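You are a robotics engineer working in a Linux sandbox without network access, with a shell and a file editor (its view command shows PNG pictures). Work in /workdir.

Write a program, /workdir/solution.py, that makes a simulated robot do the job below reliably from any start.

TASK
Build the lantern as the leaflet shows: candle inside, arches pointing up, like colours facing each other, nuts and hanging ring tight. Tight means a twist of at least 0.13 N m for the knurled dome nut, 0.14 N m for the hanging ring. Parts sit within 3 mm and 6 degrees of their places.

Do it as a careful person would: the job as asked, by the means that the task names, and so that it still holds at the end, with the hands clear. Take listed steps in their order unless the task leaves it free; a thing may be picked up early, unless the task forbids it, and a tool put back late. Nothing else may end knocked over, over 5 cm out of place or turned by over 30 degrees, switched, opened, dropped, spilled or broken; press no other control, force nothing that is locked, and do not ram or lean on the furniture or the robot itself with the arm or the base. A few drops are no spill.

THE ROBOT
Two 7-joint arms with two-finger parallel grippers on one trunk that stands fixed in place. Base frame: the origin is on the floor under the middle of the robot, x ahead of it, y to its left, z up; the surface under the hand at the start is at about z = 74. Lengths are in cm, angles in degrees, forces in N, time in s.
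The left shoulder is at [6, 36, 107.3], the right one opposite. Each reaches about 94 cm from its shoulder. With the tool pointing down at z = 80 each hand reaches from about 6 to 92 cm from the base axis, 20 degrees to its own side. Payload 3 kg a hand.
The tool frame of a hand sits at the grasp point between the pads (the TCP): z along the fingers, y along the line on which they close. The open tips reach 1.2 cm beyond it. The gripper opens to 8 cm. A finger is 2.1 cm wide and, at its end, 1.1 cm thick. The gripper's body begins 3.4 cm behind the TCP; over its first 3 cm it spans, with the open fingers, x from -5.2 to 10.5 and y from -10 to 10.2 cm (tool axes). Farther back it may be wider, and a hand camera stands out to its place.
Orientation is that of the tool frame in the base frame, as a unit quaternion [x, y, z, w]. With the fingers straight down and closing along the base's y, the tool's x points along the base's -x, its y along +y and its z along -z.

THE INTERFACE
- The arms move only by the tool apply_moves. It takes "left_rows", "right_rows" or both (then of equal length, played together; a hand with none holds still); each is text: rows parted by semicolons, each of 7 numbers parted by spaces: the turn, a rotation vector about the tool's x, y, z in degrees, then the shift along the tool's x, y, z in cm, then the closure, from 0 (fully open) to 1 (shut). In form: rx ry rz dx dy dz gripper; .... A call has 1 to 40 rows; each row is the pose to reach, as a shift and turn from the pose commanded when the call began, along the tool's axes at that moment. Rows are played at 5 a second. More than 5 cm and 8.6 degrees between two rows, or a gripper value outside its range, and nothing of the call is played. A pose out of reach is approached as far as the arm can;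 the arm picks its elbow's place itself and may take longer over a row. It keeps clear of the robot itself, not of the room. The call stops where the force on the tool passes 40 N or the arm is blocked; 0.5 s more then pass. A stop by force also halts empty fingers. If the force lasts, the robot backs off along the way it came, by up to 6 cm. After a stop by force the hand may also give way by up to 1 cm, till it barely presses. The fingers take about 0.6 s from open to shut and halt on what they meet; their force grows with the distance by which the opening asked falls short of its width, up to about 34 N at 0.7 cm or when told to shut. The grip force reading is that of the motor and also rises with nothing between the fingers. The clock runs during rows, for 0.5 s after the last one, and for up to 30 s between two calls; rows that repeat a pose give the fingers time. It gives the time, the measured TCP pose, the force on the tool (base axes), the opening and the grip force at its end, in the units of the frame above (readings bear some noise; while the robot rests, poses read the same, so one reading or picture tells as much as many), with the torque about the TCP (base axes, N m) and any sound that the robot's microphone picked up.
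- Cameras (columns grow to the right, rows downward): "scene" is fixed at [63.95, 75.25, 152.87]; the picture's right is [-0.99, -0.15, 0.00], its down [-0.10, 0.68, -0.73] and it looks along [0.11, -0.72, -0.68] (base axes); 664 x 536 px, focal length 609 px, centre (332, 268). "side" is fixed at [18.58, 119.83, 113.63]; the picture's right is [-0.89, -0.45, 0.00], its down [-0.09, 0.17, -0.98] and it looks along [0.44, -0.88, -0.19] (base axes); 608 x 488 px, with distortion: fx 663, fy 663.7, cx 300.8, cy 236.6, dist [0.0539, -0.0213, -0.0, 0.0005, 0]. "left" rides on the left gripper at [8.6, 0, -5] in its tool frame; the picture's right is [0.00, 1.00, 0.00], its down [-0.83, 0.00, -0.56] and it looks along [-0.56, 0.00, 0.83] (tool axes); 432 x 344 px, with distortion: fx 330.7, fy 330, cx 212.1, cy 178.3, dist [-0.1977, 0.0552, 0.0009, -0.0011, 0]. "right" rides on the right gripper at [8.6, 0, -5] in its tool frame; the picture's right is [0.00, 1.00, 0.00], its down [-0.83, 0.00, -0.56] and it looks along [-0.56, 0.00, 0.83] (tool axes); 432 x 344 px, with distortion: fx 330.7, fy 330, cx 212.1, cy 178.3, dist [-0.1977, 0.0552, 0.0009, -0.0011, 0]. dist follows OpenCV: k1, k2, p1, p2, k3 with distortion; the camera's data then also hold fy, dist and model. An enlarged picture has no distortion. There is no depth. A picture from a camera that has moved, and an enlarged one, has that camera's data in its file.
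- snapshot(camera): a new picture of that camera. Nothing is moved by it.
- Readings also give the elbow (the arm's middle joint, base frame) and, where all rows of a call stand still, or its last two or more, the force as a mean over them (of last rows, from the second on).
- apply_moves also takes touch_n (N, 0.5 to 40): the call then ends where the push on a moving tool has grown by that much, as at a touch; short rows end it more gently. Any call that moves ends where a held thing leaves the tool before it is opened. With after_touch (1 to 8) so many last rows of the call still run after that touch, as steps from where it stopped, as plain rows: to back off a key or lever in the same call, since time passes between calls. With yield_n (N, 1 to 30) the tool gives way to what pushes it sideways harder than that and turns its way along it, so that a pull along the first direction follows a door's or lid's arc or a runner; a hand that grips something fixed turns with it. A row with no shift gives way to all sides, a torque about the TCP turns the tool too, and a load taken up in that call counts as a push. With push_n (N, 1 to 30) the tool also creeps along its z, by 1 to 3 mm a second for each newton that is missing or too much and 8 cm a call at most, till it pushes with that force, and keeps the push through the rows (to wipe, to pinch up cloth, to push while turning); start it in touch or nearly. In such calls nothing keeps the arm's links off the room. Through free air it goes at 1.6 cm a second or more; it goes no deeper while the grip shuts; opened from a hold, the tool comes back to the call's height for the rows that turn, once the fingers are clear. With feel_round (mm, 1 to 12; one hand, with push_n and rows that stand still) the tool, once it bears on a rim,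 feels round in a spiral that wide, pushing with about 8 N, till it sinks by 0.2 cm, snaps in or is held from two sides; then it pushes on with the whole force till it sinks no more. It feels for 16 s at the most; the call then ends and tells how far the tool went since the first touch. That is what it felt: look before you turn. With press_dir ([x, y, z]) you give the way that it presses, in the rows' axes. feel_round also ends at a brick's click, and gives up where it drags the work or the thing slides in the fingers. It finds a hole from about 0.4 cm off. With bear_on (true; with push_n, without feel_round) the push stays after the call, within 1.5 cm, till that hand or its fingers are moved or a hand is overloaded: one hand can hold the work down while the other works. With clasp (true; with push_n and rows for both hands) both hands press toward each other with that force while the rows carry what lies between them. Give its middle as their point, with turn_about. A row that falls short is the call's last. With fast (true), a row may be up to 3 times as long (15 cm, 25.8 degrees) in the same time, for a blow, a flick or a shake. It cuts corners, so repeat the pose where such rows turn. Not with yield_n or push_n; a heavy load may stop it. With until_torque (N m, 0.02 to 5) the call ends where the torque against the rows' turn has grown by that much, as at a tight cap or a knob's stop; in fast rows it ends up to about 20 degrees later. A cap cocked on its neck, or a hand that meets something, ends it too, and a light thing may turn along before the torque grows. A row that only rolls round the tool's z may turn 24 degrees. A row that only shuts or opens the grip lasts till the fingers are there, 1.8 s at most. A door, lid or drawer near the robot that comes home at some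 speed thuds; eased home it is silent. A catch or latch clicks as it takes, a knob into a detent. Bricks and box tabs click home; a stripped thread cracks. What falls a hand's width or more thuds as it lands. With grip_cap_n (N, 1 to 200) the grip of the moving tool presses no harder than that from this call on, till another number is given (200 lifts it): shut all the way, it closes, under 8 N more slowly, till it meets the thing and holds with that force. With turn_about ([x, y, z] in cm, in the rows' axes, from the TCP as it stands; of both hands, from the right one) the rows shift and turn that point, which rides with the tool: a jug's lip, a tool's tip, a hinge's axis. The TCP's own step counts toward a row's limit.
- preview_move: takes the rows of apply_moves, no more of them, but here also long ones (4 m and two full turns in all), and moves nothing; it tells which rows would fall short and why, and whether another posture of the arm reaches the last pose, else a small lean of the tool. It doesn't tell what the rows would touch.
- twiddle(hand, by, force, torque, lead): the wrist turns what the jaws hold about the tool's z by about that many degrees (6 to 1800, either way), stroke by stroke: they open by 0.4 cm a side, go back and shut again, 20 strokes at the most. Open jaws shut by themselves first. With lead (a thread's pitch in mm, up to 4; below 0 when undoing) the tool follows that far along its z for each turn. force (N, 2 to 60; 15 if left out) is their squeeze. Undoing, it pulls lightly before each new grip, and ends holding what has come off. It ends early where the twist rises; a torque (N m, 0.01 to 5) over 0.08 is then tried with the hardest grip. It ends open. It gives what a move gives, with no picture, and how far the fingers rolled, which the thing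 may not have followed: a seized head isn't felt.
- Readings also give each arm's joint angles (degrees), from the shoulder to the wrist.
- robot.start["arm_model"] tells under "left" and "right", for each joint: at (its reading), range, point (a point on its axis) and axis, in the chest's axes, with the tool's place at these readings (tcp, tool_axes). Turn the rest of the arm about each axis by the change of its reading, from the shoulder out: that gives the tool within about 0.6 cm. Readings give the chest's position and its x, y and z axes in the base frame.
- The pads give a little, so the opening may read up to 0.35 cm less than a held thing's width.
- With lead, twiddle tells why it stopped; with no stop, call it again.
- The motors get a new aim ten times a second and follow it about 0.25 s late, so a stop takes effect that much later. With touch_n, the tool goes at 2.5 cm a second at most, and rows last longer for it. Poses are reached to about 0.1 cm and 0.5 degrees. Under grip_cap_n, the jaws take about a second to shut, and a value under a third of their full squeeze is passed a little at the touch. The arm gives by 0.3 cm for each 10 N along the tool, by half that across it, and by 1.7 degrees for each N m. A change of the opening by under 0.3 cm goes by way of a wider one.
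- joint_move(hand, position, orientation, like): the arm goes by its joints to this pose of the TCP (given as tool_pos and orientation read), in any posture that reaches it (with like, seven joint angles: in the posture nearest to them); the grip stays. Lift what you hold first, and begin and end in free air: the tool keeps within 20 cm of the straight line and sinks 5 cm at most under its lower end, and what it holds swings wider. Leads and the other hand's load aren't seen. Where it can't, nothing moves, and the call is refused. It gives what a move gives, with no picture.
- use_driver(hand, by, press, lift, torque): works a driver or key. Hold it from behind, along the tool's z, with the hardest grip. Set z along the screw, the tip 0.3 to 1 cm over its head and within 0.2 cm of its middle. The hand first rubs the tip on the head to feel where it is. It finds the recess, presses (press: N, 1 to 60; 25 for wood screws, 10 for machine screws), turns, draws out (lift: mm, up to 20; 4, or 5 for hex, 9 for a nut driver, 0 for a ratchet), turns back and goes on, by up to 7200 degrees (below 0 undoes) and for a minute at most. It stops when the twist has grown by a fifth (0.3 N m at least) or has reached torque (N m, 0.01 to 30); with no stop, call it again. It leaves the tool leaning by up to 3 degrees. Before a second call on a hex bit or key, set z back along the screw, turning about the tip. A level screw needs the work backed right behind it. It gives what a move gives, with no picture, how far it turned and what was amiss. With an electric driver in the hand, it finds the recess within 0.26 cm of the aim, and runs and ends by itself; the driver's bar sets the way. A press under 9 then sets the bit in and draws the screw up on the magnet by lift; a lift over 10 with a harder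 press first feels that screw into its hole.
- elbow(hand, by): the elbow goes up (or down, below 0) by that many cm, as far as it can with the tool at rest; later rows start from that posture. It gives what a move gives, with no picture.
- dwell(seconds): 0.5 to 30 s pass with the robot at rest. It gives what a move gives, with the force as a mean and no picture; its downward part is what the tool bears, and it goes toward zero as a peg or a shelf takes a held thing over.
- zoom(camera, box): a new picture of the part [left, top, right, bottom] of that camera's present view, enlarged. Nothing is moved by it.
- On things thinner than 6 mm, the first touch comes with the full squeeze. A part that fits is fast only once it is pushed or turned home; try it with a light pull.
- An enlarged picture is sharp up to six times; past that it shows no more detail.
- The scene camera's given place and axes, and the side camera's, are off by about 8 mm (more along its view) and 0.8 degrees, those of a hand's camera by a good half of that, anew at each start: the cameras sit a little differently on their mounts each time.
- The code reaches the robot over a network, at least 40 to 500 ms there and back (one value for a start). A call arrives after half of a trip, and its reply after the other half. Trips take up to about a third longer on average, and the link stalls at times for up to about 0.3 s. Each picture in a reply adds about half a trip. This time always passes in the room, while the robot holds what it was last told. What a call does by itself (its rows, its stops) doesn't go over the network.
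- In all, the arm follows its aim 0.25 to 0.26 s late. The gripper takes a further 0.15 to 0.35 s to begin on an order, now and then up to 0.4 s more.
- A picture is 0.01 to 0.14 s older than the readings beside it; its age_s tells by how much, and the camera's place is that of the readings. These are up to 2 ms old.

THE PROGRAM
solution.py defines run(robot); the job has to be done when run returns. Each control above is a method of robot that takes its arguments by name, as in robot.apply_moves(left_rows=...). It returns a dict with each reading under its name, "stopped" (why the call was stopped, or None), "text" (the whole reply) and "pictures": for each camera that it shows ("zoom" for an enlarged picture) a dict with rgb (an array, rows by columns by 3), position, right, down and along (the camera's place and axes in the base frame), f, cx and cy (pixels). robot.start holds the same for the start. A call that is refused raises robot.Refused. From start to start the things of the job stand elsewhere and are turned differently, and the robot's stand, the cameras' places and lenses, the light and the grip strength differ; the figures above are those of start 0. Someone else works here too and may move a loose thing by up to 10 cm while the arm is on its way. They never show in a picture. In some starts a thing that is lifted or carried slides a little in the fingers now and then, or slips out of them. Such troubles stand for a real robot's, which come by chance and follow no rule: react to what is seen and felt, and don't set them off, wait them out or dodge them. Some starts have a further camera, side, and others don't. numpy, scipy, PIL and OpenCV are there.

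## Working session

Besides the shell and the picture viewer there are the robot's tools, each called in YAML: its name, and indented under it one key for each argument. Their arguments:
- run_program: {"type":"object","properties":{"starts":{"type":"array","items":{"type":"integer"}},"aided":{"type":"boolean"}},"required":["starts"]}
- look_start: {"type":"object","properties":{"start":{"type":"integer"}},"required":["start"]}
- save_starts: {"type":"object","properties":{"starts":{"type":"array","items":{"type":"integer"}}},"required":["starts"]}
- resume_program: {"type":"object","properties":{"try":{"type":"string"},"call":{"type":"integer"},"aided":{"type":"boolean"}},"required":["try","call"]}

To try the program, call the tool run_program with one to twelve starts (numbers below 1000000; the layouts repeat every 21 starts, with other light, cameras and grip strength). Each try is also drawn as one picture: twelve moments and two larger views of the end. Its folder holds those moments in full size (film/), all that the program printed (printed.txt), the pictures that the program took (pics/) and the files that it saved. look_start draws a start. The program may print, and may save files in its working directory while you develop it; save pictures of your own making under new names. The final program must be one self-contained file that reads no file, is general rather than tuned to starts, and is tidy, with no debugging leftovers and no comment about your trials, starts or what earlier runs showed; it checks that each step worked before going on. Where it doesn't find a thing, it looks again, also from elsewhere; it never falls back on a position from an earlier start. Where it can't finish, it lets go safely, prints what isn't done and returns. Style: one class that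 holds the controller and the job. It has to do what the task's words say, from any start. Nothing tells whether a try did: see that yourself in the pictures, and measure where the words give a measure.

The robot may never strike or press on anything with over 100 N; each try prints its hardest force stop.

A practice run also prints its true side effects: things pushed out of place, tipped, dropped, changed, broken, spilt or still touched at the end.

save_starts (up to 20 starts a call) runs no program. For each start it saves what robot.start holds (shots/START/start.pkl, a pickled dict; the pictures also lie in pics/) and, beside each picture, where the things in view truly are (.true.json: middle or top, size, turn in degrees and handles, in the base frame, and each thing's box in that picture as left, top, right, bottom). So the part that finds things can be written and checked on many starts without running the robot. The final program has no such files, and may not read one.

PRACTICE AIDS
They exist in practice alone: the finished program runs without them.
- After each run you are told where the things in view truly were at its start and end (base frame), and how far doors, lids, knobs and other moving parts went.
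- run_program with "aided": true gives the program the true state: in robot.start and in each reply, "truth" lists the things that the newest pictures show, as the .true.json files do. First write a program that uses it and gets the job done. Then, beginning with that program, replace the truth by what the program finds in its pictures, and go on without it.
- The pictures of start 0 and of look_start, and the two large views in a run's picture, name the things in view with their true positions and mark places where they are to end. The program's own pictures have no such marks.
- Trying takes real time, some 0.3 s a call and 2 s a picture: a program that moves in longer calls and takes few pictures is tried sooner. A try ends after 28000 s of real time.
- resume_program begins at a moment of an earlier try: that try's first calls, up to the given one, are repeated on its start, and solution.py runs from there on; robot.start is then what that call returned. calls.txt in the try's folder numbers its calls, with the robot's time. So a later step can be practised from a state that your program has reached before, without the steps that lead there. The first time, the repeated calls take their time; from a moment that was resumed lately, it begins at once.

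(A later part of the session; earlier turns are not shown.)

```bash
cd /workdir; ls; wc -l src/*; cat mk.py; cat src/a_*.py src/b_*.py
```

```text
c1.py
c2.py
c3.py
core.py
d2.py
d3.py
d4.py
data
dev1.py
dev_tail.py
dev_tail_v1.py
dims.py
ed.py
fing.py
found.pkl
geo.py
lib0.py
lib1.py
log.txt
m1.py
m2.py
m3.py
m4.py
mk.py
mont.py
mounts.pkl
p1.py
p2.py
p3.py
pics
rect.py
runs
shots
solution.py
src
src_v1
start0
t1.py
t2.py
t3.py
t4.py
t5.py
t6.py
t7.py
t_reach.py
v
vt.py
x0.pkl
   94 src/a_space.py
  219 src/b_shapes.py
  180 src/c_sight.py
   90 src/d_find.py
  209 src/e_room.py
  151 src/f_motion.py
  246 src/g_look.py
  313 src/h_handle.py
  241 src/i_job.py
 1743 total
"""mk.py [final] [stop=N] [from=RUNDIR:STEP] [test=file] [key=value]"""
import sys,glob,pickle
src=''.join(open(f).read() for f in sorted(glob.glob('src/*.py')))
if sys.argv[1:]==['final']: open('solution.py','w').write(src); sys.exit()
cfg={}; extra=''
for a in sys.argv[1:]:
    k,v=a.split('=')
    if k=='from':
        d,s=v.split(':'); d=glob.glob('/workdir/runs/'+d+'*')[0]; cfg['state']='%s/state%02d.pkl'%(d,int(s)); cfg['step']=int(s); cfg['call']=pickle.load(open(cfg['state'],'rb'))[0]; print('resume',d.split('/')[-1],'call',cfg['call'])
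    elif k=='test': extra=open(v).read()
    else: cfg[k]=eval(v)
open('solution.py','w').write(src+'\nCFG=%r\n'%cfg+open('dev_tail.py').read()+extra)
"""Builds the lantern with two arms, guided by their hand cameras and by touch.

Lengths are in cm, angles in degrees. A pose is [x, y, z, yaw, lean x, lean y]: a turn about
the vertical and then a lean that swings the lower end towards (lean x, lean y). A hand's pose
is that of its grasp point, a thing's pose that of the middle of its foot.
"""
from functools import lru_cache
from itertools import islice, product
from types import SimpleNamespace

import cv2
import numpy as np
from numpy.linalg import inv, norm
from scipy.ndimage import gaussian_filter1d
from scipy.optimize import least_squares
from scipy.spatial.transform import Rotation

TABLE = 74.0
SIDE = {"left": 1, "right": -1}
OTHER = {"left": "right", "right": "left"}
DOWN = np.diag([-1.0, 1.0, -1.0])  # the tool's axes at yaw 0 without lean


# ---------------------------------------------------------------- poses

def along(yaw):
    return np.array([np.cos(np.radians(yaw)), np.sin(np.radians(yaw))])


def heading(vector):
    return float(np.degrees(np.arctan2(vector[1], vector[0])))


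def wrap(angle, period=360):
    return (angle + period / 2) % period - period / 2


def make_pose(xy, z, yaw=0.0, lean=(0.0, 0.0)):
    return np.array([xy[0], xy[1], z, yaw, lean[0], lean[1]], float)


def at_height(pose, z):
    return make_pose(pose, z, pose[3], pose[4:])


def attitude(pose):
    c, s = along(pose[3])
    tilt = cv2.Rodrigues(np.radians([pose[5], -pose[4], 0.0]))[0]
    return tilt @ [[c, -s, 0], [s, c, 0], [0, 0, 1]]


def frame(pose):
    matrix = np.eye(4)
    matrix[:3, :3], matrix[:3, 3] = attitude(pose), pose[:3]
    return matrix


def pose_of(matrix, yaw_near):
    down = -matrix[:3, 2]
    lean = np.degrees(np.arccos(np.clip(-down[2], -1, 1))) * along(heading(down))
    yaw = heading(attitude(make_pose((0, 0), 0, 0, lean)).T @ matrix[:3, 0])
    return make_pose(matrix[:2, 3], matrix[2, 3], yaw_near + wrap(yaw - yaw_near), lean)


def compose(outer, inner):
    """The pose that `inner`, given relative to `outer`, has in the room."""
    return pose_of(frame(outer) @ frame(inner), outer[3] + inner[3])


def relative(outer, pose):
    return pose_of(inv(frame(outer)) @ frame(pose), pose[3] - outer[3])


def invert(pose):
    return relative(pose, np.zeros(6))


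def to_room(points, pose):
    return pose[:3] + points @ attitude(pose).T


def to_own(points, pose):
    return (points - pose[:3]) @ attitude(pose)


def backed(pose, distance):
    """The pose moved up along its own axis."""
    return np.r_[to_room(np.array([0, 0, distance]), pose), pose[3:]]


def fallen(pose):
    return norm(pose[4:]) > 2


# ---------------------------------------------------------------- the things
# A thing has a kind, a pose and parts: things that sit on it, with poses relative to it.
# Its solids are rows of [x, y, half length, half width, rounding, bottom, top].
# Its outline is an array of [point, tangent] pairs on the edges that show from a given eye.

PLATE, PILLAR, ROD_TIP, STUD_TIP = 1.6, 10.5, 13.3, 17.1  # heights in the lantern
RODS = [np.array(xy) for xy in ((4.2, 4.2), (-4.2, 4.2), (-4.2, -4.2), (4.2, -4.2))]
PEGS = (-7.8, -2.6, 2.6, 7.8)
SLOTS = (-7.2, -2.4, 2.4, 7.2)


def kind_of(solids, period=0, core=None, width=None, grip=None, squeeze=200, rests=(0,)):
    """period: the turn after which it looks the same, 0 if round. core: radius and height of a
    disc that it covers. width, grip, squeeze: across the fingers, their height on it, their force.
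    rests: the leans at which it can rest on the table."""
    return SimpleNamespace(solids=np.array(solids, float), period=period, core=core,
                           width=width, grip=grip, squeeze=squeeze, rests=rests)


KINDS = {
    "base": kind_of([[0, 0, 5.76, 5.76, 0, 0, PLATE]]
                    + [[*rod, 0, 0, 0.22, 0, ROD_TIP] for rod in RODS], 90, (4.0, PLATE)),
    "roof": kind_of([[0, 0, 5.57, 5.57, 0, 0, 0.3], [0, 0, 0, 0, 2.9, 0, 2.6],
                     [0, 0, 0, 0, 1.2, 0, 5.0]], 90, (4.0, 0.3), 2.4, 3.9),
    "pillar board": kind_of([[0, 0, 11.0, 3.05, 0, 0, 1.4]]
                            + [[x, 0, 0, 0, 0.25, 0, 11.0] for x in PEGS], 180, (2.0, 1.4)),
    "panel rack": kind_of([[0, 0, 4.35, 9.55, 0, 0, 0.8], [0, 0, 4.35, 8.3, 0, 0, 3.0]],
                          180, (3.0, 0.8)),
    "cup": kind_of([[0, 0, 0, 0, 2.1, 0, 2.05]], 0, (1.2, 2.0), 4.2, 2.65, 14, (0, 83, 180)),
    "candle": kind_of([[0, 0, 0, 0, 1.35, 0, 5.0]], 0, (0.8, 5.0), 2.7, 5.0, 16, (0, 90)),
    "ring": kind_of([[0, 0, 0.7, 0, 1.08, 0, 4.6]], 180, (0.2, 1.2), 0.56, 3.5, 200, (0, 104)),
    "nut": kind_of([[0, 0, 0, 0, 0.9, 0, 2.0]], 0, (0.3, 1.2), 1.8, 1.45, 200, (0, 88)),
    "pillar": kind_of([[0, 0, 0.9, 0.9, 0, 0, PILLAR]], 90, None, 1.8, 9.8, 200, (0, 90)),
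    "panel": kind_of([[0, 0, 3.65, 0.15, 0, 0, 10.4]], 180, None, 0.3, 9.7, 200, (90,)),
    "rod": kind_of([[0, 0, 0, 0, 0.22, 0, ROD_TIP]], 0, None, 0.43, 11.3),
}


def thing_of(kind, pose=np.zeros(6), parts=(), red=None):
    """homes: poses at which to look for it first if it is lost. jaw: the opening that frees it."""
    return SimpleNamespace(identity=object(), kind=kind, pose=pose, parts=list(parts), red=red,
                           homes=[], jaw=None)


def solids(thing):
    rows = [KINDS[thing.kind].solids]
    for part in thing.parts:
        own = solids(part) + [*part.pose[:2], 0, 0, 0, part.pose[2], part.pose[2]]
        rows.append(own[:, [0, 1, 3, 2, 4, 5, 6]] if abs(wrap(part.pose[3], 180)) > 45 else own)
    return np.vstack(rows)


def extent(thing):
    first = KINDS[thing.kind].solids[0]
    return norm(first[2:4]) + first[4]


def height_of(thing):
    return solids(thing)[:, 6].max()


def middle_of(thing, pose):
    return backed(pose, height_of(thing) / 2)[:3]


def line(start, end, count):
    way = np.subtract(end, start)
    edges = np.empty((count, 2, 3))
    edges[:, 0] = start + way * (np.arange(count)[:, None] + 0.5) / count
    edges[:, 1] = way / norm(way)
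    return edges


def arc(centre, radius, count, middle=0.0, half=180.0):
    c, s = along(middle + half * ((2 * np.arange(count) + 1) / count - 1))
    return np.stack([centre + radius * np.c_[c, s, 0 * c], np.c_[-s, c, 0 * c]], 1)


def flanks(xy, radius, low, high, eye, count):
    """The two sides of an upright cylinder, unless it is seen from nearly straight above."""
    offset = eye[:2] - xy
    if norm(offset) < radius + 0.1 * (eye[2] - high):
        return np.zeros((0, 2, 3))
    half = np.degrees(np.arccos(min(1.0, radius / norm(offset))))
    feet = [xy + radius * along(heading(offset) + side * half) for side in (1, -1)]
    return np.vstack([line([*foot, low], [*foot, high], count) for foot in feet])


def rim(radius, z, eye, count, facing):
    """The end of a cylinder: all of it if it faces the eye, else its near side."""
    return arc([0, 0, z], radius, *((count,) if facing else (count // 2, heading(eye), 60)))


def dome(centre, radius, eye, count):
    """The outline of the upper part of a ball."""
    way = (eye - centre) / norm(eye - centre)
    side = np.append(along(heading(way) - 90), 0)
    c, s = along(np.linspace(20, 160, count))[:, :, None]
    up = np.cross(side, way)
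    return np.stack([centre + radius * (c * side + s * up), c * up - s * side], 1)


def oblong(half_x, half_y, z, count, corner):
    x, y = half_x - corner, half_y - corner
    return np.vstack([line([s * half_x, -y, z], [s * half_x, y, z], count) for s in (1, -1)]
                     + [line([-x, s * half_y, z], [x, s * half_y, z], count) for s in (1, -1)])


def placed(edges, pose):
    edges = edges @ attitude(pose).T
    edges[:, 0] += pose[:3]
    return edges


def fourfold(edges):
    return np.vstack([placed(edges, make_pose((0, 0), 0, 90 * k)) for k in range(4)])


PILLAR_TOP = fourfold(np.vstack(
    [line([0.9, 0.3 * s, PILLAR], [0.9, 0.8 * s, PILLAR], 4) for s in (1, -1)]
    + [line([0.55, 0.215 * s, PILLAR], [0.85, 0.215 * s, PILLAR], 2) for s in (1, -1)]
    + [line([0.495, -0.15, PILLAR], [0.495, 0.15, PILLAR], 2)]))
PILLAR_SIDES = fourfold(np.vstack(
    [line([0.9, y, 0.3], [0.9, y, PILLAR - 0.3], 12) for y in (0.9, 0.215, -0.215)]
    + [line([0.9, 0.3 * s, 0], [0.9, 0.8 * s, 0], 7) for s in (1, -1)]))
PANEL_TOP = np.vstack([line([-3.5, 0.15 * s, 10.4], [3.5, 0.15 * s, 10.4], 14) for s in (1, -1)]
                      + [line([3.65 * s, -0.08, 10.4], [3.65 * s, 0.08, 10.4], 4) for s in (1, -1)])
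PANEL_ENDS = np.vstack([line([x, y, 0.5], [x, y, 10.1], 20)
                        for x, y in product((3.65, -3.65), (0.15, -0.15))]
                       + [line([x, -0.08, 0.05], [x, 0.08, 0.05], 6) for x in (3.6, -3.6)])


ARCH = [(0, 9.05), (1.7, 7.0), (2.0, 6.0), (2.0, 1.5), (0, 1.5)]
PANEL_FACE = np.vstack([line([s * x0, 0.16, z0], [s * x1, 0.16, z1], count) for s in (1, -1)
                        for (x0, z0), (x1, z1), count in zip(ARCH, ARCH[1:], (10, 2, 6, 6))]
                       + [line([-3.5, 0.15, 0], [3.5, 0.15, 0], 14)])


def own_edges(kind, eye, whole):
    """The edges of a kind; without `whole` just those that show where it stands among others."""
    middle, below = np.zeros(2), eye[2] < 0
    if kind == "base":
        return ([oblong(5.76, 5.76, PLATE, 24, 1.0), arc([0, 0, 2.0], 2.25, 16)]
                + [flanks(rod, 0.216, 4.0, 12.0, eye, 9) for rod in RODS]
                + [flanks(rod, 0.216, 12.5, 13.1, eye, 3) for rod in RODS])
    if kind == "roof":
        return [oblong(5.57, 5.57, 0.3, 24, 0.8), fourfold(arc([*RODS[0], 0.3], 0.305, 10 * whole))]
    if kind == "pillar board":
        return [oblong(11.0, 3.05, 1.4, 45, 0.2)]
    if kind == "panel rack":
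        return [oblong(4.35, 9.55, 0.8, 24, 0.2)]
    if kind == "cup":
        return [rim(2.085, 2.06, eye, 48, eye[2] > 2), rim(1.82, 0.05, eye, 40 * whole, below)]
    if kind == "candle":
        return [rim(1.34, 4.98, eye, 32, eye[2] > 5), rim(1.34, 0.03, eye, 32 * whole, below),
                flanks(middle, 1.34, 0.4 if whole else 2.4, 4.7, eye, 12 if whole else 8)]
    if kind == "pillar":
        return [PILLAR_TOP, PILLAR_SIDES][:1 + whole]
    if kind == "panel":
        face_on = whole and abs(eye[1]) > 0.3 * norm(eye - [0, 0, 5])
        return [PANEL_TOP, PANEL_ENDS, PANEL_FACE * [1, np.sign(eye[1]), 1]][:1 + whole + face_on]
    if kind == "nut":
        return [dome(np.array([0, 0, 1.02]), 0.87, eye, 16), rim(0.87, 1.08, eye, 24, False),
                flanks(middle, 0.87, 0.15, 1.0, eye, 6), rim(0.8, 0.03, eye, 24 * whole, below)]
    c, s = along(np.linspace(-40, 220, 22))  # the ring: both outlines of its hoop, and its foot
    points, tangents = np.c_[1.49 * c, 0 * c, 2.81 + 1.49 * s], np.c_[-s, 0 * c, c]
    normals = np.cross(tangents, points - eye)
    normals *= 0.28 / norm(normals, axis=1, keepdims=True)
    return [np.stack([points + side * normals, tangents], 1) for side in (1, -1)] + [
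        rim(1.08, 0.05, eye, 28, below)]


@lru_cache
def hull(kind):
    """Points all over the surface of a kind."""
    eyes = [np.append(99 * along(yaw), 2) for yaw in range(0, 360, 45)]
    points = np.vstack([edges for eye in eyes for edges in own_edges(kind, eye, True)])[:, 0]
    return points[np.unique(np.rint(points / 0.4), axis=0, return_index=True)[1]]


def resting(thing, lean, turn, roll=0):
    """The pose of a thing that touches the ground at a lean, from the spot under its middle."""
    pose = make_pose((0, 0), 0, turn + 90 + roll, lean * along(turn))
    if lean:
        pose[:3] = -np.append(middle_of(thing, pose)[:2], to_room(hull(thing.kind), pose)[:, 2].min())
    return pose


def postures(thing, propped=False):
    """The ways in which a thing may rest on the table, or lean on other things."""
    shape, poses = KINDS[thing.kind], []
    for lean in range(0, 91 if thing.kind == "pillar" else 181, 15) if propped else shape.rests:
        if lean % 180:
            turns = np.linspace(0, 360, int(4 + (22 if propped else 44) * along(lean)[1]), endpoint=False)
            rolls = range(0, (propped and shape.period) or 1, 15 if thing.kind == "panel" else 45)
        else:
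            turns, rolls = np.arange(0, shape.period or 1, min(15, 40 / extent(thing))), [0]
        poses += [resting(thing, lean, turn, roll) for turn, roll in product(turns, rolls)]
    return np.array(poses)


def unhidden(points, eye, rows):
    """Which points none of the box-shaped solids hides from the eye."""
    rows = rows[rows[:, 4] == 0]
    low = np.c_[rows[:, :2] - rows[:, 2:4], rows[:, 5]] + 0.06
    high = np.c_[rows[:, :2] + rows[:, 2:4], rows[:, 6]] - 0.06
    shares = (np.stack([low, high])[:, None] - points[:, None]) / (eye - points + 1e-9)[:, None]
    enter, leave = shares.min(0).max(2), shares.max(0).min(2)
    return ~((enter < leave) & (leave > 0)).any(1)


def outline(thing, eye, whole=False):
    edges = own_edges(thing.kind, eye, whole)
    edges += [placed(np.vstack(own_edges(part.kind, eye, False)), part.pose)
              for part in thing.parts if part.kind in ("pillar", "panel", "roof")]
    edges = np.vstack(edges)
    return edges[unhidden(edges[:, 0], eye, solids(thing))]
```

```bash
cd /workdir; cat src/c_*.py src/d_*.py
```

```text
# ---------------------------------------------------------------- finding things in pictures
# A view holds a picture and its camera. A mount is the error of a hand camera's given place:
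# a shift and a turn in its own axes, and a change of height.

def camera_of(view, mount=None):
    mount = view.mount if mount is None else mount
    eye = view.eye + view.axes @ mount[:3] + view.up * mount[6]
    return eye, view.axes @ cv2.Rodrigues(np.radians(mount[3:6]))[0]


def project(view, points, mount=None):
    eye, axes = camera_of(view, mount)
    local = (points - eye) @ axes
    return local[..., :2] / np.maximum(local[..., 2:], 1.0) * view.f + view.centre


def in_picture(view, pixels):
    return ((pixels > 3) & (pixels < np.array(view.rgb.shape[1::-1]) - 4)).all(-1)


def sample(image, pixels):
    pixels = pixels.astype(np.float32)
    return cv2.remap(image, pixels[..., 0], pixels[..., 1], cv2.INTER_LINEAR,
                     borderMode=cv2.BORDER_REPLICATE)


def pixels_per_cm(view, point):
    return view.f / norm(point[:3] - view.eye)


def seen_outline(view, thing, pose):
    """The edges of a thing at a pose that neither it nor the view's other things hide."""
    eye = camera_of(view)[0]
    edges = outline(thing, to_own(eye, pose), view.whole)
    for other in view.others:
        points = to_own(to_room(edges[:, 0], pose), other.pose)
        edges = edges[unhidden(points, to_own(eye, other.pose), solids(other))]
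    return edges


def grid(xs, ys, z):
    return np.stack(np.meshgrid(xs, ys, [z], indexing="ij"), -1).reshape(-1, 3)


def edge_field(view, blur):
    """Per pixel the gradient's direction, doubled and at most 1 long, and a 1 for being there."""
    if blur not in view.fields:
        smooth = cv2.GaussianBlur(view.rgb, (0, 0), blur)
        gradient = cv2.Sobel(smooth, -1, 1, 0) + 1j * cv2.Sobel(smooth, -1, 0, 1)
        field = (gradient ** 2).sum(2) / ((abs(gradient) ** 2).sum(2) + (110 / (blur + 1)) ** 2)
        view.fields[blur] = np.dstack([field.real, field.imag, np.ones(field.shape)]).astype("f4")
    return view.fields[blur]


def scan(views, thing, places, poses, step, stride=1):
    """How well the pictures' edges suit a thing in each of the poses from each of the places."""
    middle = places.mean(0)
    total, count = np.zeros((2, len(poses), len(places)), "f4")
    for view in views:
        field = edge_field(view, max(0.5, round(1.2 * step * pixels_per_cm(view, middle)) / 2))
        eye, axes = camera_of(view)
        shifts = ((places - middle) @ axes).astype("f4").T[:, :, None]
        for k, pose in enumerate(poses + np.r_[middle, 0, 0, 0]):
            edges = outline(thing, to_own(eye, pose), view.whole)[::stride]
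            points, tangents = placed(edges, pose).transpose(1, 0, 2)
            way = np.diff(project(view, np.stack([points, points + 0.01 * tangents])), axis=0)[0] @ [1, 1j]
            across = -way / (way.conj() + 1e-12)
            x, y, z = shifts + ((points - eye) @ axes).astype("f4").T[:, None]
            scale, (cx, cy) = float(view.f) / np.maximum(z, 1), view.centre.astype("f4")
            values = cv2.remap(field, x * scale + cx, y * scale + cy, cv2.INTER_LINEAR)
            total[k] += values[..., 0] @ across.real + values[..., 1] @ across.imag
            count[k] += values[..., 2].sum(1)
    return total / np.maximum(count, 0.7 * len(points) * max(1, len(views) - 1))


def upright(yaws):
    return np.array([make_pose((0, 0), 0, yaw) for yaw in yaws])


def trace(view, edges, reach, mount=None):
    """Looks across each edge for the picture's own: where it is, its normal, whether found."""
    pixels = project(view, edges[:, 0], mount)
    way = project(view, edges[:, 0] + 0.01 * edges[:, 1], mount) - pixels
    way /= norm(way, axis=1, keepdims=True) + 1e-12
    normal = way[:, ::-1] * [-1, 1]
    steps = np.arange(-reach - 2, reach + 2.01, 0.5)
    across = pixels[:, None] + steps[:, None] * normal[:, None]
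    profile = np.mean([sample(view.rgb, across + k * way[:, None]) for k in range(-2, 3)], 0)
    slope = norm(gaussian_filter1d(profile, 1.4, axis=1, order=1), axis=2)
    peaks = (slope >= np.roll(slope, 1, 1)) & (slope >= np.roll(slope, -1, 1)) & (abs(steps) <= reach)
    weight = slope * peaks * np.exp(-0.5 * (steps / reach) ** 2)
    best = np.clip(weight.argmax(1), 1, len(steps) - 2)
    before, top, after = (slope[np.arange(len(best)), best + k] for k in (-1, 0, 1))
    shift = steps[best] + 0.25 * (before - after) / np.minimum(before - 2 * top + after, -1e-6)
    found = (weight.max(1) > 1.2) & in_picture(view, pixels)
    return pixels + shift[:, None] * normal, normal, found


def fit(views, thing, guess, spread, reach=0.25, landmarks=()):
    """Moves the outline onto the pictures' edges. `spread` is how far each value of the pose may
    be off. With landmarks, pairs of a view and known edges, the camera's mount is fitted too.
    Gives the pose, the share of the outline that was found, and the mount."""
    spread = np.r_[spread, np.array([0.3, 0.3, 1.0, 0.4, 0.4, 0.4, 0.15]) * bool(landmarks)]
    free = spread > 0
    prior = np.r_[guess, views[0].mount]
    state = prior.copy()
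    pose, mount = state[:6], state[6:] if landmarks else None

    def misfit(values):
        state[free] = prior[free] + values * spread[free]
        return np.concatenate([
            ((project(view, to_room(edges[:, 0], place), mount) - pixels) * normal).sum(1)[found]
            for (view, edges, place), (pixels, normal, found) in zip(outlines, traces)])

    def softened(values):
        errors = misfit(values) / softness
        return np.r_[softness * np.sign(errors) * np.sqrt(np.log1p(errors ** 2)), 2 * values]

    values = np.zeros(free.sum())
    for share in (1.0, 0.7, 0.45, 0.3, 0.2, 0.1):
        outlines = [(view, seen_outline(view, thing, pose), pose) for view in views]
        outlines = [entry for entry in outlines if len(entry[1])]
        if not outlines:
            return pose, 0.0, mount
        outlines += [(view, edges, np.zeros(6)) for view, edges in landmarks]
        scale = max(pixels_per_cm(view, middle_of(thing, pose)) for view in views)
        pixels = max(2.0, round(share * reach * scale), round(8 * share) * bool(landmarks))
        traces = [trace(view, placed(edges, place), pixels, mount) for view, edges, place in outlines]
        softness = max(pixels / 6, 0.35)
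        values = least_squares(softened, values, ftol=1e-4, max_nfev=20).x
        errors = misfit(values)
    shown = sum(in_picture(view, project(view, to_room(edges[:, 0], place))).sum()
                for view, edges, place in outlines)
    least = 0.4 * sum(len(outline(thing, to_own(view.eye, pose), view.whole)) for view in views)
    return pose, (abs(errors) < max(1.0, 0.03 * scale)).sum() / max(shown, least), mount


def search(views, thing, pose, radius, turn):
    """Looks for a thing round a pose. Gives the pose found and the share of its outline seen."""
    for step in (0.3, 0.08):
        steps = np.arange(-radius, radius + step, step)
        places = pose[:3] + grid(steps, steps, 0)
        pitch = min(turn, 45 * step / extent(thing))
        yaws = pose[3] + (np.arange(-turn, turn + pitch, pitch) if turn else np.zeros(1))
        scores = scan(views, thing, places, upright(yaws), step)
        yaw, place = np.unravel_index(scores.argmax(), scores.shape)
        pose = make_pose(places[place], pose[2], yaws[yaw])
        radius, turn = 0.4, min(turn, 1.5 * pitch)
    return fit(views, thing, pose, [1, 1, 0.3 * (len(views) == 2), 10 * bool(turn), 0, 0], 0.2)[:2]


def refine(views, thing, guess, reach):
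    """As `fit`, for a thing that may have fallen over."""
    turn = 10 * bool(KINDS[thing.kind].period)
    if fallen(guess):
        guess, seen, _ = fit(views, thing, guess, [1, 1, 0.5, turn, 10, 10], reach)
        if fallen(guess):
            return guess, seen
    return fit(views, thing, make_pose(guess, guess[2], guess[3]), [1, 1, 0.2, turn, 0, 0], reach)[:2]


def likely_poses(views, thing, places, poses, step, count):
    """Poses, unlike each other, in which a thing at one of the places would suit the pictures."""
    patches = np.unique((places - places.min(0)) // 22, axis=0, return_inverse=True)[1].ravel()
    options, ends, chosen = [], [], []
    for patch in set(patches):
        part = places[patches == patch]
        scores = scan(views, thing, part, poses, step, 1 + 3 * (len(poses) > 200))
        options += zip(scores.max(1), poses + np.c_[part[scores.argmax(1)], 0 * poses[:, 3:]])
    marks = np.array([[0, 0, 0], [0, 0, height_of(thing)], [extent(thing), 0, 0]])
    for _, pose in sorted(options, key=lambda option: -option[0]):
        own = to_room(marks[:2 + bool(KINDS[thing.kind].period)], pose)
        if all(norm(own - other) > 5 * step for other in ends):
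            ends.append(own)
            chosen.append(pose)
        if len(chosen) == count:
            break
    return chosen


def against_table(view):
    """How much warmer and how much brighter than the table each pixel is."""
    pixels = project(view, grid(np.arange(58, 90), np.arange(-45, 45), TABLE))
    table = np.median(sample(view.rgb, pixels[None, in_picture(view, pixels)])[0], 0)
    ratio = np.log((cv2.GaussianBlur(view.rgb, (0, 0), 0.7) + 8) / (table + 8))
    return ratio[..., 0] - ratio[..., 2], ratio.mean(2)


def leaflet_blocks(views):
    """The leaflet's sloping stand as a flight of blocks, from the large pale patch at the back."""
    places = grid(np.arange(80, 106, 0.5), np.arange(-60, 70, 3.0), TABLE)
    covered = np.zeros(len(places), bool)
    for view in views:
        pale = (against_table(view)[1] > 0.45) & (view.rgb.min(2) > 0.65 * view.rgb.max(2))
        mask = np.zeros(pale.shape, np.uint8)
        for patch in cv2.findContours(pale.astype(np.uint8), cv2.RETR_EXTERNAL,
                                      cv2.CHAIN_APPROX_SIMPLE)[0]:
            if patch[:, 0, 1].min() == 0 and cv2.contourArea(patch) > 100:
                cv2.fillConvexPoly(mask, cv2.convexHull(patch), 1)
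        pixels = project(view, places)
        covered |= (sample(mask, pixels[None])[0] > 0) & in_picture(view, pixels)
    rows = [[places[covered & (places[:, 1] == y), 0].min() + back + 10, y, 0, 10.3, 1.7, 0,
             TABLE + 1.5 * back + 4] for y in set(places[covered, 1]) for back in range(0, 18, 3)]
    return np.array(rows).reshape(-1, 7)


def unexplained(view, blocks):
    """The pixels that show neither the bare table nor one of the blocks."""
    warmth, brightness = against_table(view)
    mask = ((warmth > 0.3) | (brightness > 0.55)).astype(np.uint8)
    mask = cv2.morphologyEx(mask, cv2.MORPH_CLOSE, np.ones((3, 3), np.uint8))
    for x, y, yaw, half_x, half_y, rounding, top in blocks:
        ways = along(np.arange(22.5, 360, 45)).T
        border = np.sign(ways) * [half_x, half_y] + ways * (rounding + 0.4)
        corners = np.vstack([np.c_[border, np.full(8, z)] for z in (TABLE, top)])
        pixels = project(view, to_room(corners, make_pose((x, y), 0, yaw)))
        cv2.fillConvexPoly(mask, cv2.convexHull(np.rint(pixels).astype(np.int32)), 0)
    return mask


def occupied(views, places, heights):
    """Over which places something other than the table shows in all views, at one of the heights."""
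    points = places + np.array([[[0, 0, height]] for height in heights])
    covered, shown = np.ones(points.shape[:2], bool), 0
    for view in views:
        warmth, brightness = against_table(view)
        mask = cv2.dilate(((warmth > 0.2) | (brightness > 0.5)).astype(np.uint8), np.ones((7, 7)))
        pixels = project(view, points)
        inside = in_picture(view, pixels)
        covered[inside] &= mask[tuple(pixels[inside, ::-1].astype(int).T)] > 0
        shown = shown + inside
    return (covered & (shown > 1)).any(0)


def find(views, thing, count, taken):
    """The likeliest poses of such a thing on the table, outside the blocks in `taken`."""
    shape = KINDS[thing.kind]
    radius, height = shape.core
    step = 0.4 if radius >= 2 else 0.2
    places = grid(np.arange(55, 98, step), np.arange(-55, 60, step), TABLE)
    covered, alone = np.zeros((2, len(places)))
    for view in views:
        mask, scale = unexplained(view, taken), pixels_per_cm(view, np.append(view.eye[:2], TABLE))
        span = np.arange(-int(scale * extent(thing)) - 12, int(scale * extent(thing)) + 13) / scale
        round_it = (abs(np.hypot(span, span[:, None]) - extent(thing) - 0.9) < 0.5).astype("f4")
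        crowded = cv2.filter2D(mask.astype("f4"), -1, round_it / round_it.sum())
        pixels = project(view, places + [0, 0, height])
        inside = in_picture(view, pixels)
        at = tuple(pixels[inside, ::-1].astype(int).T)
        hit = cv2.distanceTransform(mask, cv2.DIST_L2, 5)[at] > radius * scale
        covered[inside] += hit
        alone[inside] += hit * (1 - crowded[at])
    alone = (alone / np.maximum(covered, 1))[covered > 0]
    places = places[covered > 0]
    yaws = np.arange(0, shape.period or 1, min(15, 30 / extent(thing)))
    patches = np.unique(places[:, :2] // 20, axis=0, return_inverse=True)[1].ravel()
    scores, best_yaws = np.zeros((2, len(places)))
    for patch in set(patches):
        part = patches == patch
        table = scan(views, thing, places[part], upright(yaws), step)
        scores[part], best_yaws[part] = table.max(0), yaws[table.argmax(0)]
    scores *= alone ** (3 if thing.kind == "nut" else 0.7)  # the ring's foot looks like a nut
    results = []
    while len(results) < count and scores.max(initial=0) > 0.2:
        best = scores.argmax()
        results.append(make_pose(places[best], TABLE, best_yaws[best]))
        scores[norm(places - places[best], axis=1) < extent(thing) + 1.2] = 0
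    return results
```

```bash
cd /workdir; cat src/e_*.py src/f_*.py
```

```text
# ---------------------------------------------------------------- room and reach for the arms
# Blocks are the solids as they stand in the room: [x, y, yaw, half length, half width,
# rounding, top]. Hand and wrist are balls of [x, y, z, radius], the hand's in the tool's axes.

HAND = np.array([[0, -5.3, -8, 5.3], [0, 5.3, -8, 4.8], [0, 0, -8, 4.2], [0, -2.5, -7.6, 4.3],
                 [0, 2.5, -7.6, 4.3], [0, 8.4, -5.2, 1.9], [0, -8.4, -5.2, 1.9], [0, 0, -6, 2.7],
                 [0, 8.4, -9, 2.5], [-4, 0, -6, 1.9], [-4, 0, -8.5, 1.9], [9, 0, -7, 2.7],
                 [5.5, 0, -9.5, 1.8], [0, 0, -13, 5.5], [0, 0, -18, 5.2], [0, 0, -23, 5.5]])
FINGER = np.array([[0.5, 0.55, 0.65, 0.55], [-0.5, 0.55, 0.65, 0.55], [0, 0.6, -0.4, 1.0],
                   [0, 1.3, -2.3, 1.3]])
FULL_STRETCH = 71.4  # of upper arm and forearm, with a little in hand
APPROACH = 2.5  # the last stretch to a fallen thing goes along the fingers


def blocks_of(thing, pose=None):
    pose = thing.pose if pose is None else pose
    if fallen(pose):
        points = to_room(hull(thing.kind), pose)
        return np.c_[points[:, :2], np.tile([0, 0, 0, 0.2], (len(points), 1)), points[:, 2]]
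    rows = solids(thing)
    xy = pose[:2] + rows[:, :2] @ attitude(pose)[:2, :2].T
    return np.c_[xy, np.full(len(rows), pose[3]), rows[:, 2:5], pose[2] + rows[:, 6]]


def post(xy, radius, height):
    return np.array([[xy[0], xy[1], 0, 0, 0, radius, TABLE + height]])


def gaps(points, blocks):
    """How far each point lies beside each block, seen from above."""
    c, s = along(blocks[:, 2])
    x, y = points[:, :1] - blocks[:, 0], points[:, 1:2] - blocks[:, 1]
    return np.hypot(np.maximum(abs(c * x + s * y) - blocks[:, 3], 0),
                    np.maximum(abs(c * y - s * x) - blocks[:, 4], 0)) - blocks[:, 5]


def distances(points, blocks):
    beside, above = gaps(points, blocks), points[:, 2:3] - blocks[:, 6]
    return np.hypot(np.maximum(beside, 0), np.maximum(above, 0)).min(1, initial=99)


def shoulder(hand):
    return np.array([6, 36 * SIDE[hand], 107.3])


def azimuth(hand, point):
    return heading(point[:2] - shoulder(hand)[:2])


def easy_yaw(hand, point):
    """The yaw at which the last joint is midway between its stops."""
    return azimuth(hand, point) - 45 * SIDE[hand]


def wrist(hand, pose):
    """Where the forearm ends, as seen from the shoulder."""
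    up = attitude(pose)[:, 2]
    way = pose[:3] + 20.7 * up - shoulder(hand)
    across = way - (way @ up) * up
    return way - 8.8 * across / norm(across)


def roll_room(hand, pose):
    """How far the last joint is from the nearer of its stops."""
    return 164 - abs(pose[3] - easy_yaw(hand, pose))


def reachable(hand, pose):
    return norm(wrist(hand, pose)) < FULL_STRETCH and roll_room(hand, pose) > 22


def usable(hand, pose):
    """Whether the hand reaches a pose, and the carrying height above it."""
    return reachable(hand, pose) and reachable(hand, at_height(pose, TABLE + 25))


def tool_for(hand, pose, offset):
    """Where the tool must be for a thing held at `offset` to be at a pose."""
    matrix = frame(pose) @ inv(frame(offset))
    return pose_of(matrix, easy_yaw(hand, matrix[:3, 3]))


def lowest_tip(pose, jaw):
    tips = np.array([[x, y, -1.2] for x in (-1.05, 1.05) for y in (-jaw / 2 - 1.1, jaw / 2 + 1.1)])
    return to_room(tips, pose)[:, 2].min()


def hand_balls(pose, jaw):
    fingers = FINGER + [0, jaw / 2, 0, 0]
    balls = np.vstack([fingers, fingers * [1, -1, 1, 1], HAND])
    balls[:, :3] = to_room(balls[:, :3] @ DOWN, pose)
    return balls


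def room_between(balls, points, radii=0):
    return (norm(balls[:, None, :3] - points, axis=2) - balls[:, 3:] - radii).min()


def arm_balls(hand, pose, jaw):
    way = wrist(hand, pose)
    inward = np.append(along(heading(way) - 90 * SIDE[hand]), 0)
    bend = np.arccos(np.clip((way @ way + 39.3 ** 2 - 32.7 ** 2) / (2 * 39.3 * norm(way)), -1, 1))
    rise = np.arcsin(-way[2] / norm(way)) + bend
    back = np.append(-np.cos(rise) * along(heading(way)), np.sin(rise))
    arm = [[*(shoulder(hand) + way + a * back + b * inward), 5.3]
           for a, b in ((0, 0), (0, 4), (0, 8), (6, 3), (6, 7), (12, 5), (18, 2), (25, 0))]
    return np.vstack([hand_balls(pose, jaw), arm])


def clearance(hand, pose, jaw, blocks):
    """The room round the arm at a pose, and so also on its way straight down to it.
    The room beside the fingers counts double."""
    balls = arm_balls(hand, pose, jaw)
    room = distances(balls, blocks) - balls[:, 3]
    fingers = 2 * len(FINGER)
    return min(2 * room[:fingers].min(), room[fingers:].min(),
               (balls[fingers:, 2] - balls[fingers:, 3]).min() - TABLE)


def opening(kind):
    return {"ring": 4.8, "roof": 4.6, "cup": 5.8}.get(kind, KINDS[kind].width + 1.6)


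def grasp_of(hand, tool, pose, jaw, room, cost):
    """A way to grip a thing at a pose. The cost grows with lean, lack of room, and stretch."""
    cost += (norm(tool[4:]) / 6 - min(room, 2.5) - roll_room(hand, tool) / 200
             + max(0, norm(wrist(hand, tool)) - 68) / 2)
    return SimpleNamespace(hand=hand, tool=tool, offset=relative(tool, pose), jaw=jaw, cost=cost)


def grasps(kind, pose, hands, blocks, leans):
    """The free ways to grip a standing thing, the best first.
    An upright hand takes the ring flat; a leaning one takes it as it can."""
    blocks = blocks[gaps(pose[None], blocks)[0] < 40]
    options = []
    for hand, lean in product(hands, leans):
        pitch = {"pillar": 90, "panel": 180, "roof": 45, "ring": 10 if lean else 180}.get(kind, 15)
        middle, (c, s) = easy_yaw(hand, pose), along(lean)
        for turn, sign in product(range(0, 360, pitch), (1, -1) if lean else (1,)):
            yaw = middle + wrap(pose[3] + turn - middle)
            askew = abs(wrap(turn, 180)) * (kind == "ring")
            height = max(KINDS[kind].grip - 0.3 * (askew > 25), 0.22 + 1.2 * c + 1.05 * s)
            tool = make_pose(pose, pose[2] + height, yaw, sign * lean * along(yaw))
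            room = clearance(hand, tool, opening(kind), blocks) if usable(hand, tool) else 0
            if room > 0.8:
                options.append(grasp_of(hand, tool, pose, opening(kind), room, min(askew, 115 - askew) / 20))
    return sorted(options, key=lambda grasp: grasp.cost)


def pinches(kind, pose):
    """Where a fallen thing can be gripped, in its own axes: point, closing direction, width."""
    x, y, z = np.eye(3)
    if kind == "panel":
        return ([(height * z, x, 7.3) for height in (2.5, 4.5, 6.0)]
                + [(height * z, y, 0.3) for height in (0.7, 9.7)]
                + [(side * x + height * z, y, 0.3) for side in (-2.95, 2.95) for height in (2.5, 5)])
    if kind == "pillar":
        return [(height * z, way, 1.8) for height in (3.0, 5.25, 9.8) for way in (x, y)]
    height, width = {"nut": (1.25, 1.8), "candle": (1.4, 2.7), "cup": (1.0, 4.2), "ring": (0.45, 2.2)}[kind]
    up = attitude(pose)[2]
    ways = [np.append(along(heading(up) + turn), 0) for turn in range(0, 180, 30)]
    return ([(height * z, way, width) for way in ways if abs(way @ up) < 0.2]
            + [(0.95 * z, z, 1.9)] * (kind == "nut"))


def fallen_grasps(thing, hands, blocks):
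    """The free ways to grip a thing that lies or leans, the best first."""
    blocks = blocks[gaps(thing.pose[None], blocks)[0] < 40]
    body = to_room(hull(thing.kind), thing.pose)
    ends = [np.zeros(6)] + [make_pose((0, 0), PILLAR, 0, (180, 0))] * (thing.kind == "pillar")
    options = []
    for pose in [compose(thing.pose, end) for end in ends] if thing.kind != "roof" else []:
        for (point, way, width), sign, turn, hand in product(
                pinches(thing.kind, pose), (1, -1), range(0, 360, 15), hands):
            own, jaw = np.eye(4), min(8, width + 1.6)
            first = np.eye(3)[0 if way[2] else 2]
            back = along(turn) @ [first, np.cross(way, first)]
            own[:3] = np.c_[np.cross(sign * way, back), sign * way, back, point]
            if attitude(pose)[2] @ back < 0.6:
                continue
            tool = tool_for(hand, pose, pose_of(inv(own), 0))
            tool[2] += max(0, TABLE + 0.05 - lowest_tip(tool, jaw))
            aside, _, depth = abs(to_own(to_room(point, pose), tool))
            if (aside < 0.8 and depth < 1.1 and usable(hand, tool)
                    and room_between(hand_balls(tool, jaw)[2 * len(FINGER):], body) > 0.5):
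                room = min(clearance(hand, backed(tool, out), jaw, blocks) for out in (0, APPROACH))
                if room > 0.4:
                    options.append(grasp_of(hand, tool, pose, jaw, room, 2 * (width < 1)))
    return sorted(options, key=lambda grasp: grasp.cost)


def meeting(giver, kind, offset, jaw):
    """The poses of both hands at which the other one takes a held thing by its top, or None."""
    taker, options = OTHER[giver], []
    for lean, yaw, turn in product((90, 60, 30), (-90, 0, 90), range(0, 360, 15)):
        side = SIDE[giver]
        given = make_pose((58, 10 * side), TABLE + 30, yaw * side, (0, -lean * side))
        held = make_pose((0, 0), -KINDS[kind].grip, turn)
        taken = tool_for(taker, compose(given, offset), held)
        if turn % (KINDS[kind].period or 15) or not reachable(taker, taken):
            continue
        others = hand_balls(taken, opening(kind) + 1)
        room = room_between(hand_balls(given, jaw), others[:, :3], others[:, 3])
        aslant = max(0, -side * taken[5]) + abs(taken[4])
        if room > 0.2 and aslant < 35:
            cost = norm(taken[4:]) + lean / 2 + aslant - 20 * min(room, 2) - roll_room(taker, taken) / 10
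            options.append((cost, given, held))
    return min(options, key=lambda option: option[0])[1:] if options else None


# ---------------------------------------------------------------- the controller and the job

CAMERA, SIGHT = np.array([8.6, 0, -5]), np.array([-0.5615, 0, 0.8275])  # in the tool's axes
CAMERA_AXES = np.c_[[0, 1, 0], np.cross(SIGHT, [0, 1, 0]), SIGHT]
PAD_EDGES = np.vstack([line([0.883, side * y0, z0], [0.883, side * y1, z1], count) @ DOWN
                       for side in (1, -1) for y0, z0, y1, z1, count in (
                           (4.928, 0.9, 4.937, -0.3, 14), (4.3, 1.05, 4.85, 1.05, 5),
                           (4.3, -0.455, 4.79, -0.455, 5))])  # of the open fingers
LEANS = (0, 7, 14, 21, 28, 34, 40)
LOOSE = ("cup", "candle", "nut", "ring", "roof")
FITTER = {"pillar": ["right"], "panel": ["left"], "nut": ["right"]}  # else either hand
SEAT = {"cup": PLATE, "candle": PLATE + 0.25, "roof": PLATE + PILLAR, "nut": 12.5, "ring": 16.2}
DEEPEST = 9.2  # the least height of the tool between the rods
TIGHT = {"nut": 0.18, "ring": 0.2}  # N m, with a margin over what is asked


class LanternBuilder:
    """Any step that goes wrong raises RuntimeError; `insist` then finds what is lost and retries."""

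    def __init__(self, robot):
        self.robot = robot
        self.now = dict(robot.start)
        self.aim = {hand: self.measured(hand) for hand in SIDE}
        self.jaw = {hand: 8.0 for hand in SIDE}
        self.mount = {hand: np.zeros(7) for hand in SIDE}
        self.eye = {}  # where each hand's camera is said to be, from the hand
        self.hand = "right"  # the hand at work
        self.held = None  # the thing in it; its pose is relative to the tool
        self.surveyor = None  # the hand that last measured the lantern
        self.leaflet = np.zeros((0, 7))
        self.base = thing_of("base")
        self.holder = {"pillar": thing_of("pillar board", parts=self.full_holder("pillar")),
                       "panel": thing_of("panel rack", parts=self.full_holder("panel"))}
        self.loose = []  # the things that stand or lie about
        self.lost = [self.base, thing_of("roof"), *self.holder.values()]
        self.lost += [thing_of(kind) for kind in ("cup", "candle", *["nut"] * 4, "ring")]
        self.red_tint = None

    @staticmethod
    def full_holder(kind):
        if kind == "pillar":
            return [thing_of(kind, make_pose((x, 0), 1.4)) for x in PEGS]
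        return [thing_of(kind, make_pose((0, y), 0.8)) for y in SLOTS]

    def lose(self, thing, how="is not where it was"):
        if thing is self.held:
            thing.pose, self.held = self.foot(), None
        if thing in self.loose:
            self.loose.remove(thing)
        self.lost.append(thing)
        raise RuntimeError("the %s %s" % (thing.kind, how))

    # ------------------------------------------------------------ moving

    def measured(self, hand=None):
        hand = hand or self.hand
        matrix = np.eye(4)
        matrix[:3, 3] = self.now[hand + "_tool_pos"]
        matrix[:3, :3] = Rotation.from_quat(self.now[hand + "_orientation"]).as_matrix() @ DOWN
        roll = SIDE[hand] * self.now[hand + "_joint angles"][6]
        return pose_of(matrix, azimuth(hand, matrix[:3, 3]) + roll)

    def foot(self):
        return compose(self.measured(), self.held.pose)

    def gripping(self):
        return self.now[self.hand + "_width"] > 0.1

    def play(self, steps, **options):
        """Plays (pose, opening) steps. Tells whether the hand got through them unstopped."""
        hand, start = self.hand, self.aim[self.hand]
        axes = attitude(start) @ DOWN
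        rows = [[*Rotation.from_matrix(axes.T @ attitude(pose) @ DOWN).as_rotvec(degrees=True),
                 *(axes.T @ (pose[:3] - start[:3])), 1 - jaw / 8] for pose, jaw in steps]
        text = "; ".join(" ".join("%.4f" % value for value in row) for row in rows)
        self.now.update(self.robot.apply_moves(**{hand + "_rows": text}, **options))
        through = not self.now["stopped"] and "out of reach" not in self.now["text"]
        self.jaw[hand] = steps[-1][1]
        self.aim[hand] = steps[-1][0].copy() if through and "push_n" not in options else self.measured()
        if self.held and (not self.gripping() or "left the tool" in self.now["text"]):
            self.lose(self.held, "slipped out of the fingers")
        return through

    def move(self, *poses, jaw=None, step=4.5, rest=0, **options):
        jaw = self.jaw[self.hand] if jaw is None else jaw
        path = [self.aim[self.hand]]
        for end in poses:
            start = path[-1]
            turn = norm(end[3:] - start[3:]) * (1 + max(norm(start[4:]), norm(end[4:])) / 200)
            count = max(1, norm(end[:3] - start[:3]) / step, turn / 8.3)
            path += list(np.linspace(start, end, int(np.ceil(count)) + 1)[1:])
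        steps = [(pose, jaw) for pose in path[1:] + path[-1:] * rest]
        size = 40 if np.ptp([pose[3] for pose in path]) < 170 else 20
        return all(self.play(steps[k:k + size], **options) for k in range(0, len(steps), size))

    def lower(self, z, step=0.5, touch=4):
        """Goes straight down to a height. Tells whether it got there without touching."""
        return self.move(at_height(self.aim[self.hand], z), step=step, touch_n=touch)

    def set_jaw(self, jaw, squeeze=200):
        self.play([(self.aim[self.hand], jaw)] * 2, grip_cap_n=squeeze)

    def safe_height(self, *poses):
        """A height of the tool at which hand and load pass over everything."""
        hang = 0
        for pose in poses:
            balls = arm_balls(self.hand, pose, 0)
            hang = max(hang, pose[2] - (balls[:, 2] - balls[:, 3]).min())
            if self.held:
                load = to_room(hull(self.held.kind), compose(pose, self.held.pose))
                hang = max(hang, pose[2] - load[:, 2].min() + 0.3)
        tops = [blocks_of(thing)[:, 6].max() for thing in (self.base, *self.loose)]
        return max(TABLE + ROD_TIP, *tops) + hang + 1.3

    def rise(self):
        start = self.aim[self.hand]
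        if start[2] < self.safe_height(start) - 0.1:
            if not self.move(at_height(start, self.safe_height(start)), step=3):
                raise RuntimeError("the hand was stopped on its way up")

    def travel(self, pose, jaw=None):
        """Goes up, across, and down to a pose in free air."""
        start = self.aim[self.hand]
        height = self.safe_height(*np.linspace(start, pose, 4))
        path = [at_height(end, height) for end in (start, pose) if end[2] < height - 0.1]
        if not self.move(*path, pose, jaw=jaw, rest=3):
            raise RuntimeError("the hand was stopped on its way")

    def use(self, hand):
        """Makes a hand the one at work, once the other is out of its way."""
        if hand != self.hand:
            self.park()
            self.hand = hand

    def park(self):
        self.travel(make_pose((50, 42 * SIDE[self.hand]), 108), jaw=8)

    def settle(self, pose):
        """Takes out what the arm misses a pose by, as seen at the foot of what it holds."""
        foot = self.held.pose if self.held else np.zeros(6)
        for turn in range(5):
            actual = self.measured()
            miss = (compose(pose, foot) - compose(actual, foot))[:3]
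            askew = norm(pose[3:] - actual[3:]) > 0.5 and turn < 2
            if norm(miss[:2]) < 0.03 and abs(miss[2]) < 0.08 and not askew:
                break
            self.aim[self.hand] = actual if askew else pose - np.r_[miss, 0, 0, 0]
            self.move(pose, rest=1)
        self.aim[self.hand] = pose.copy()
```

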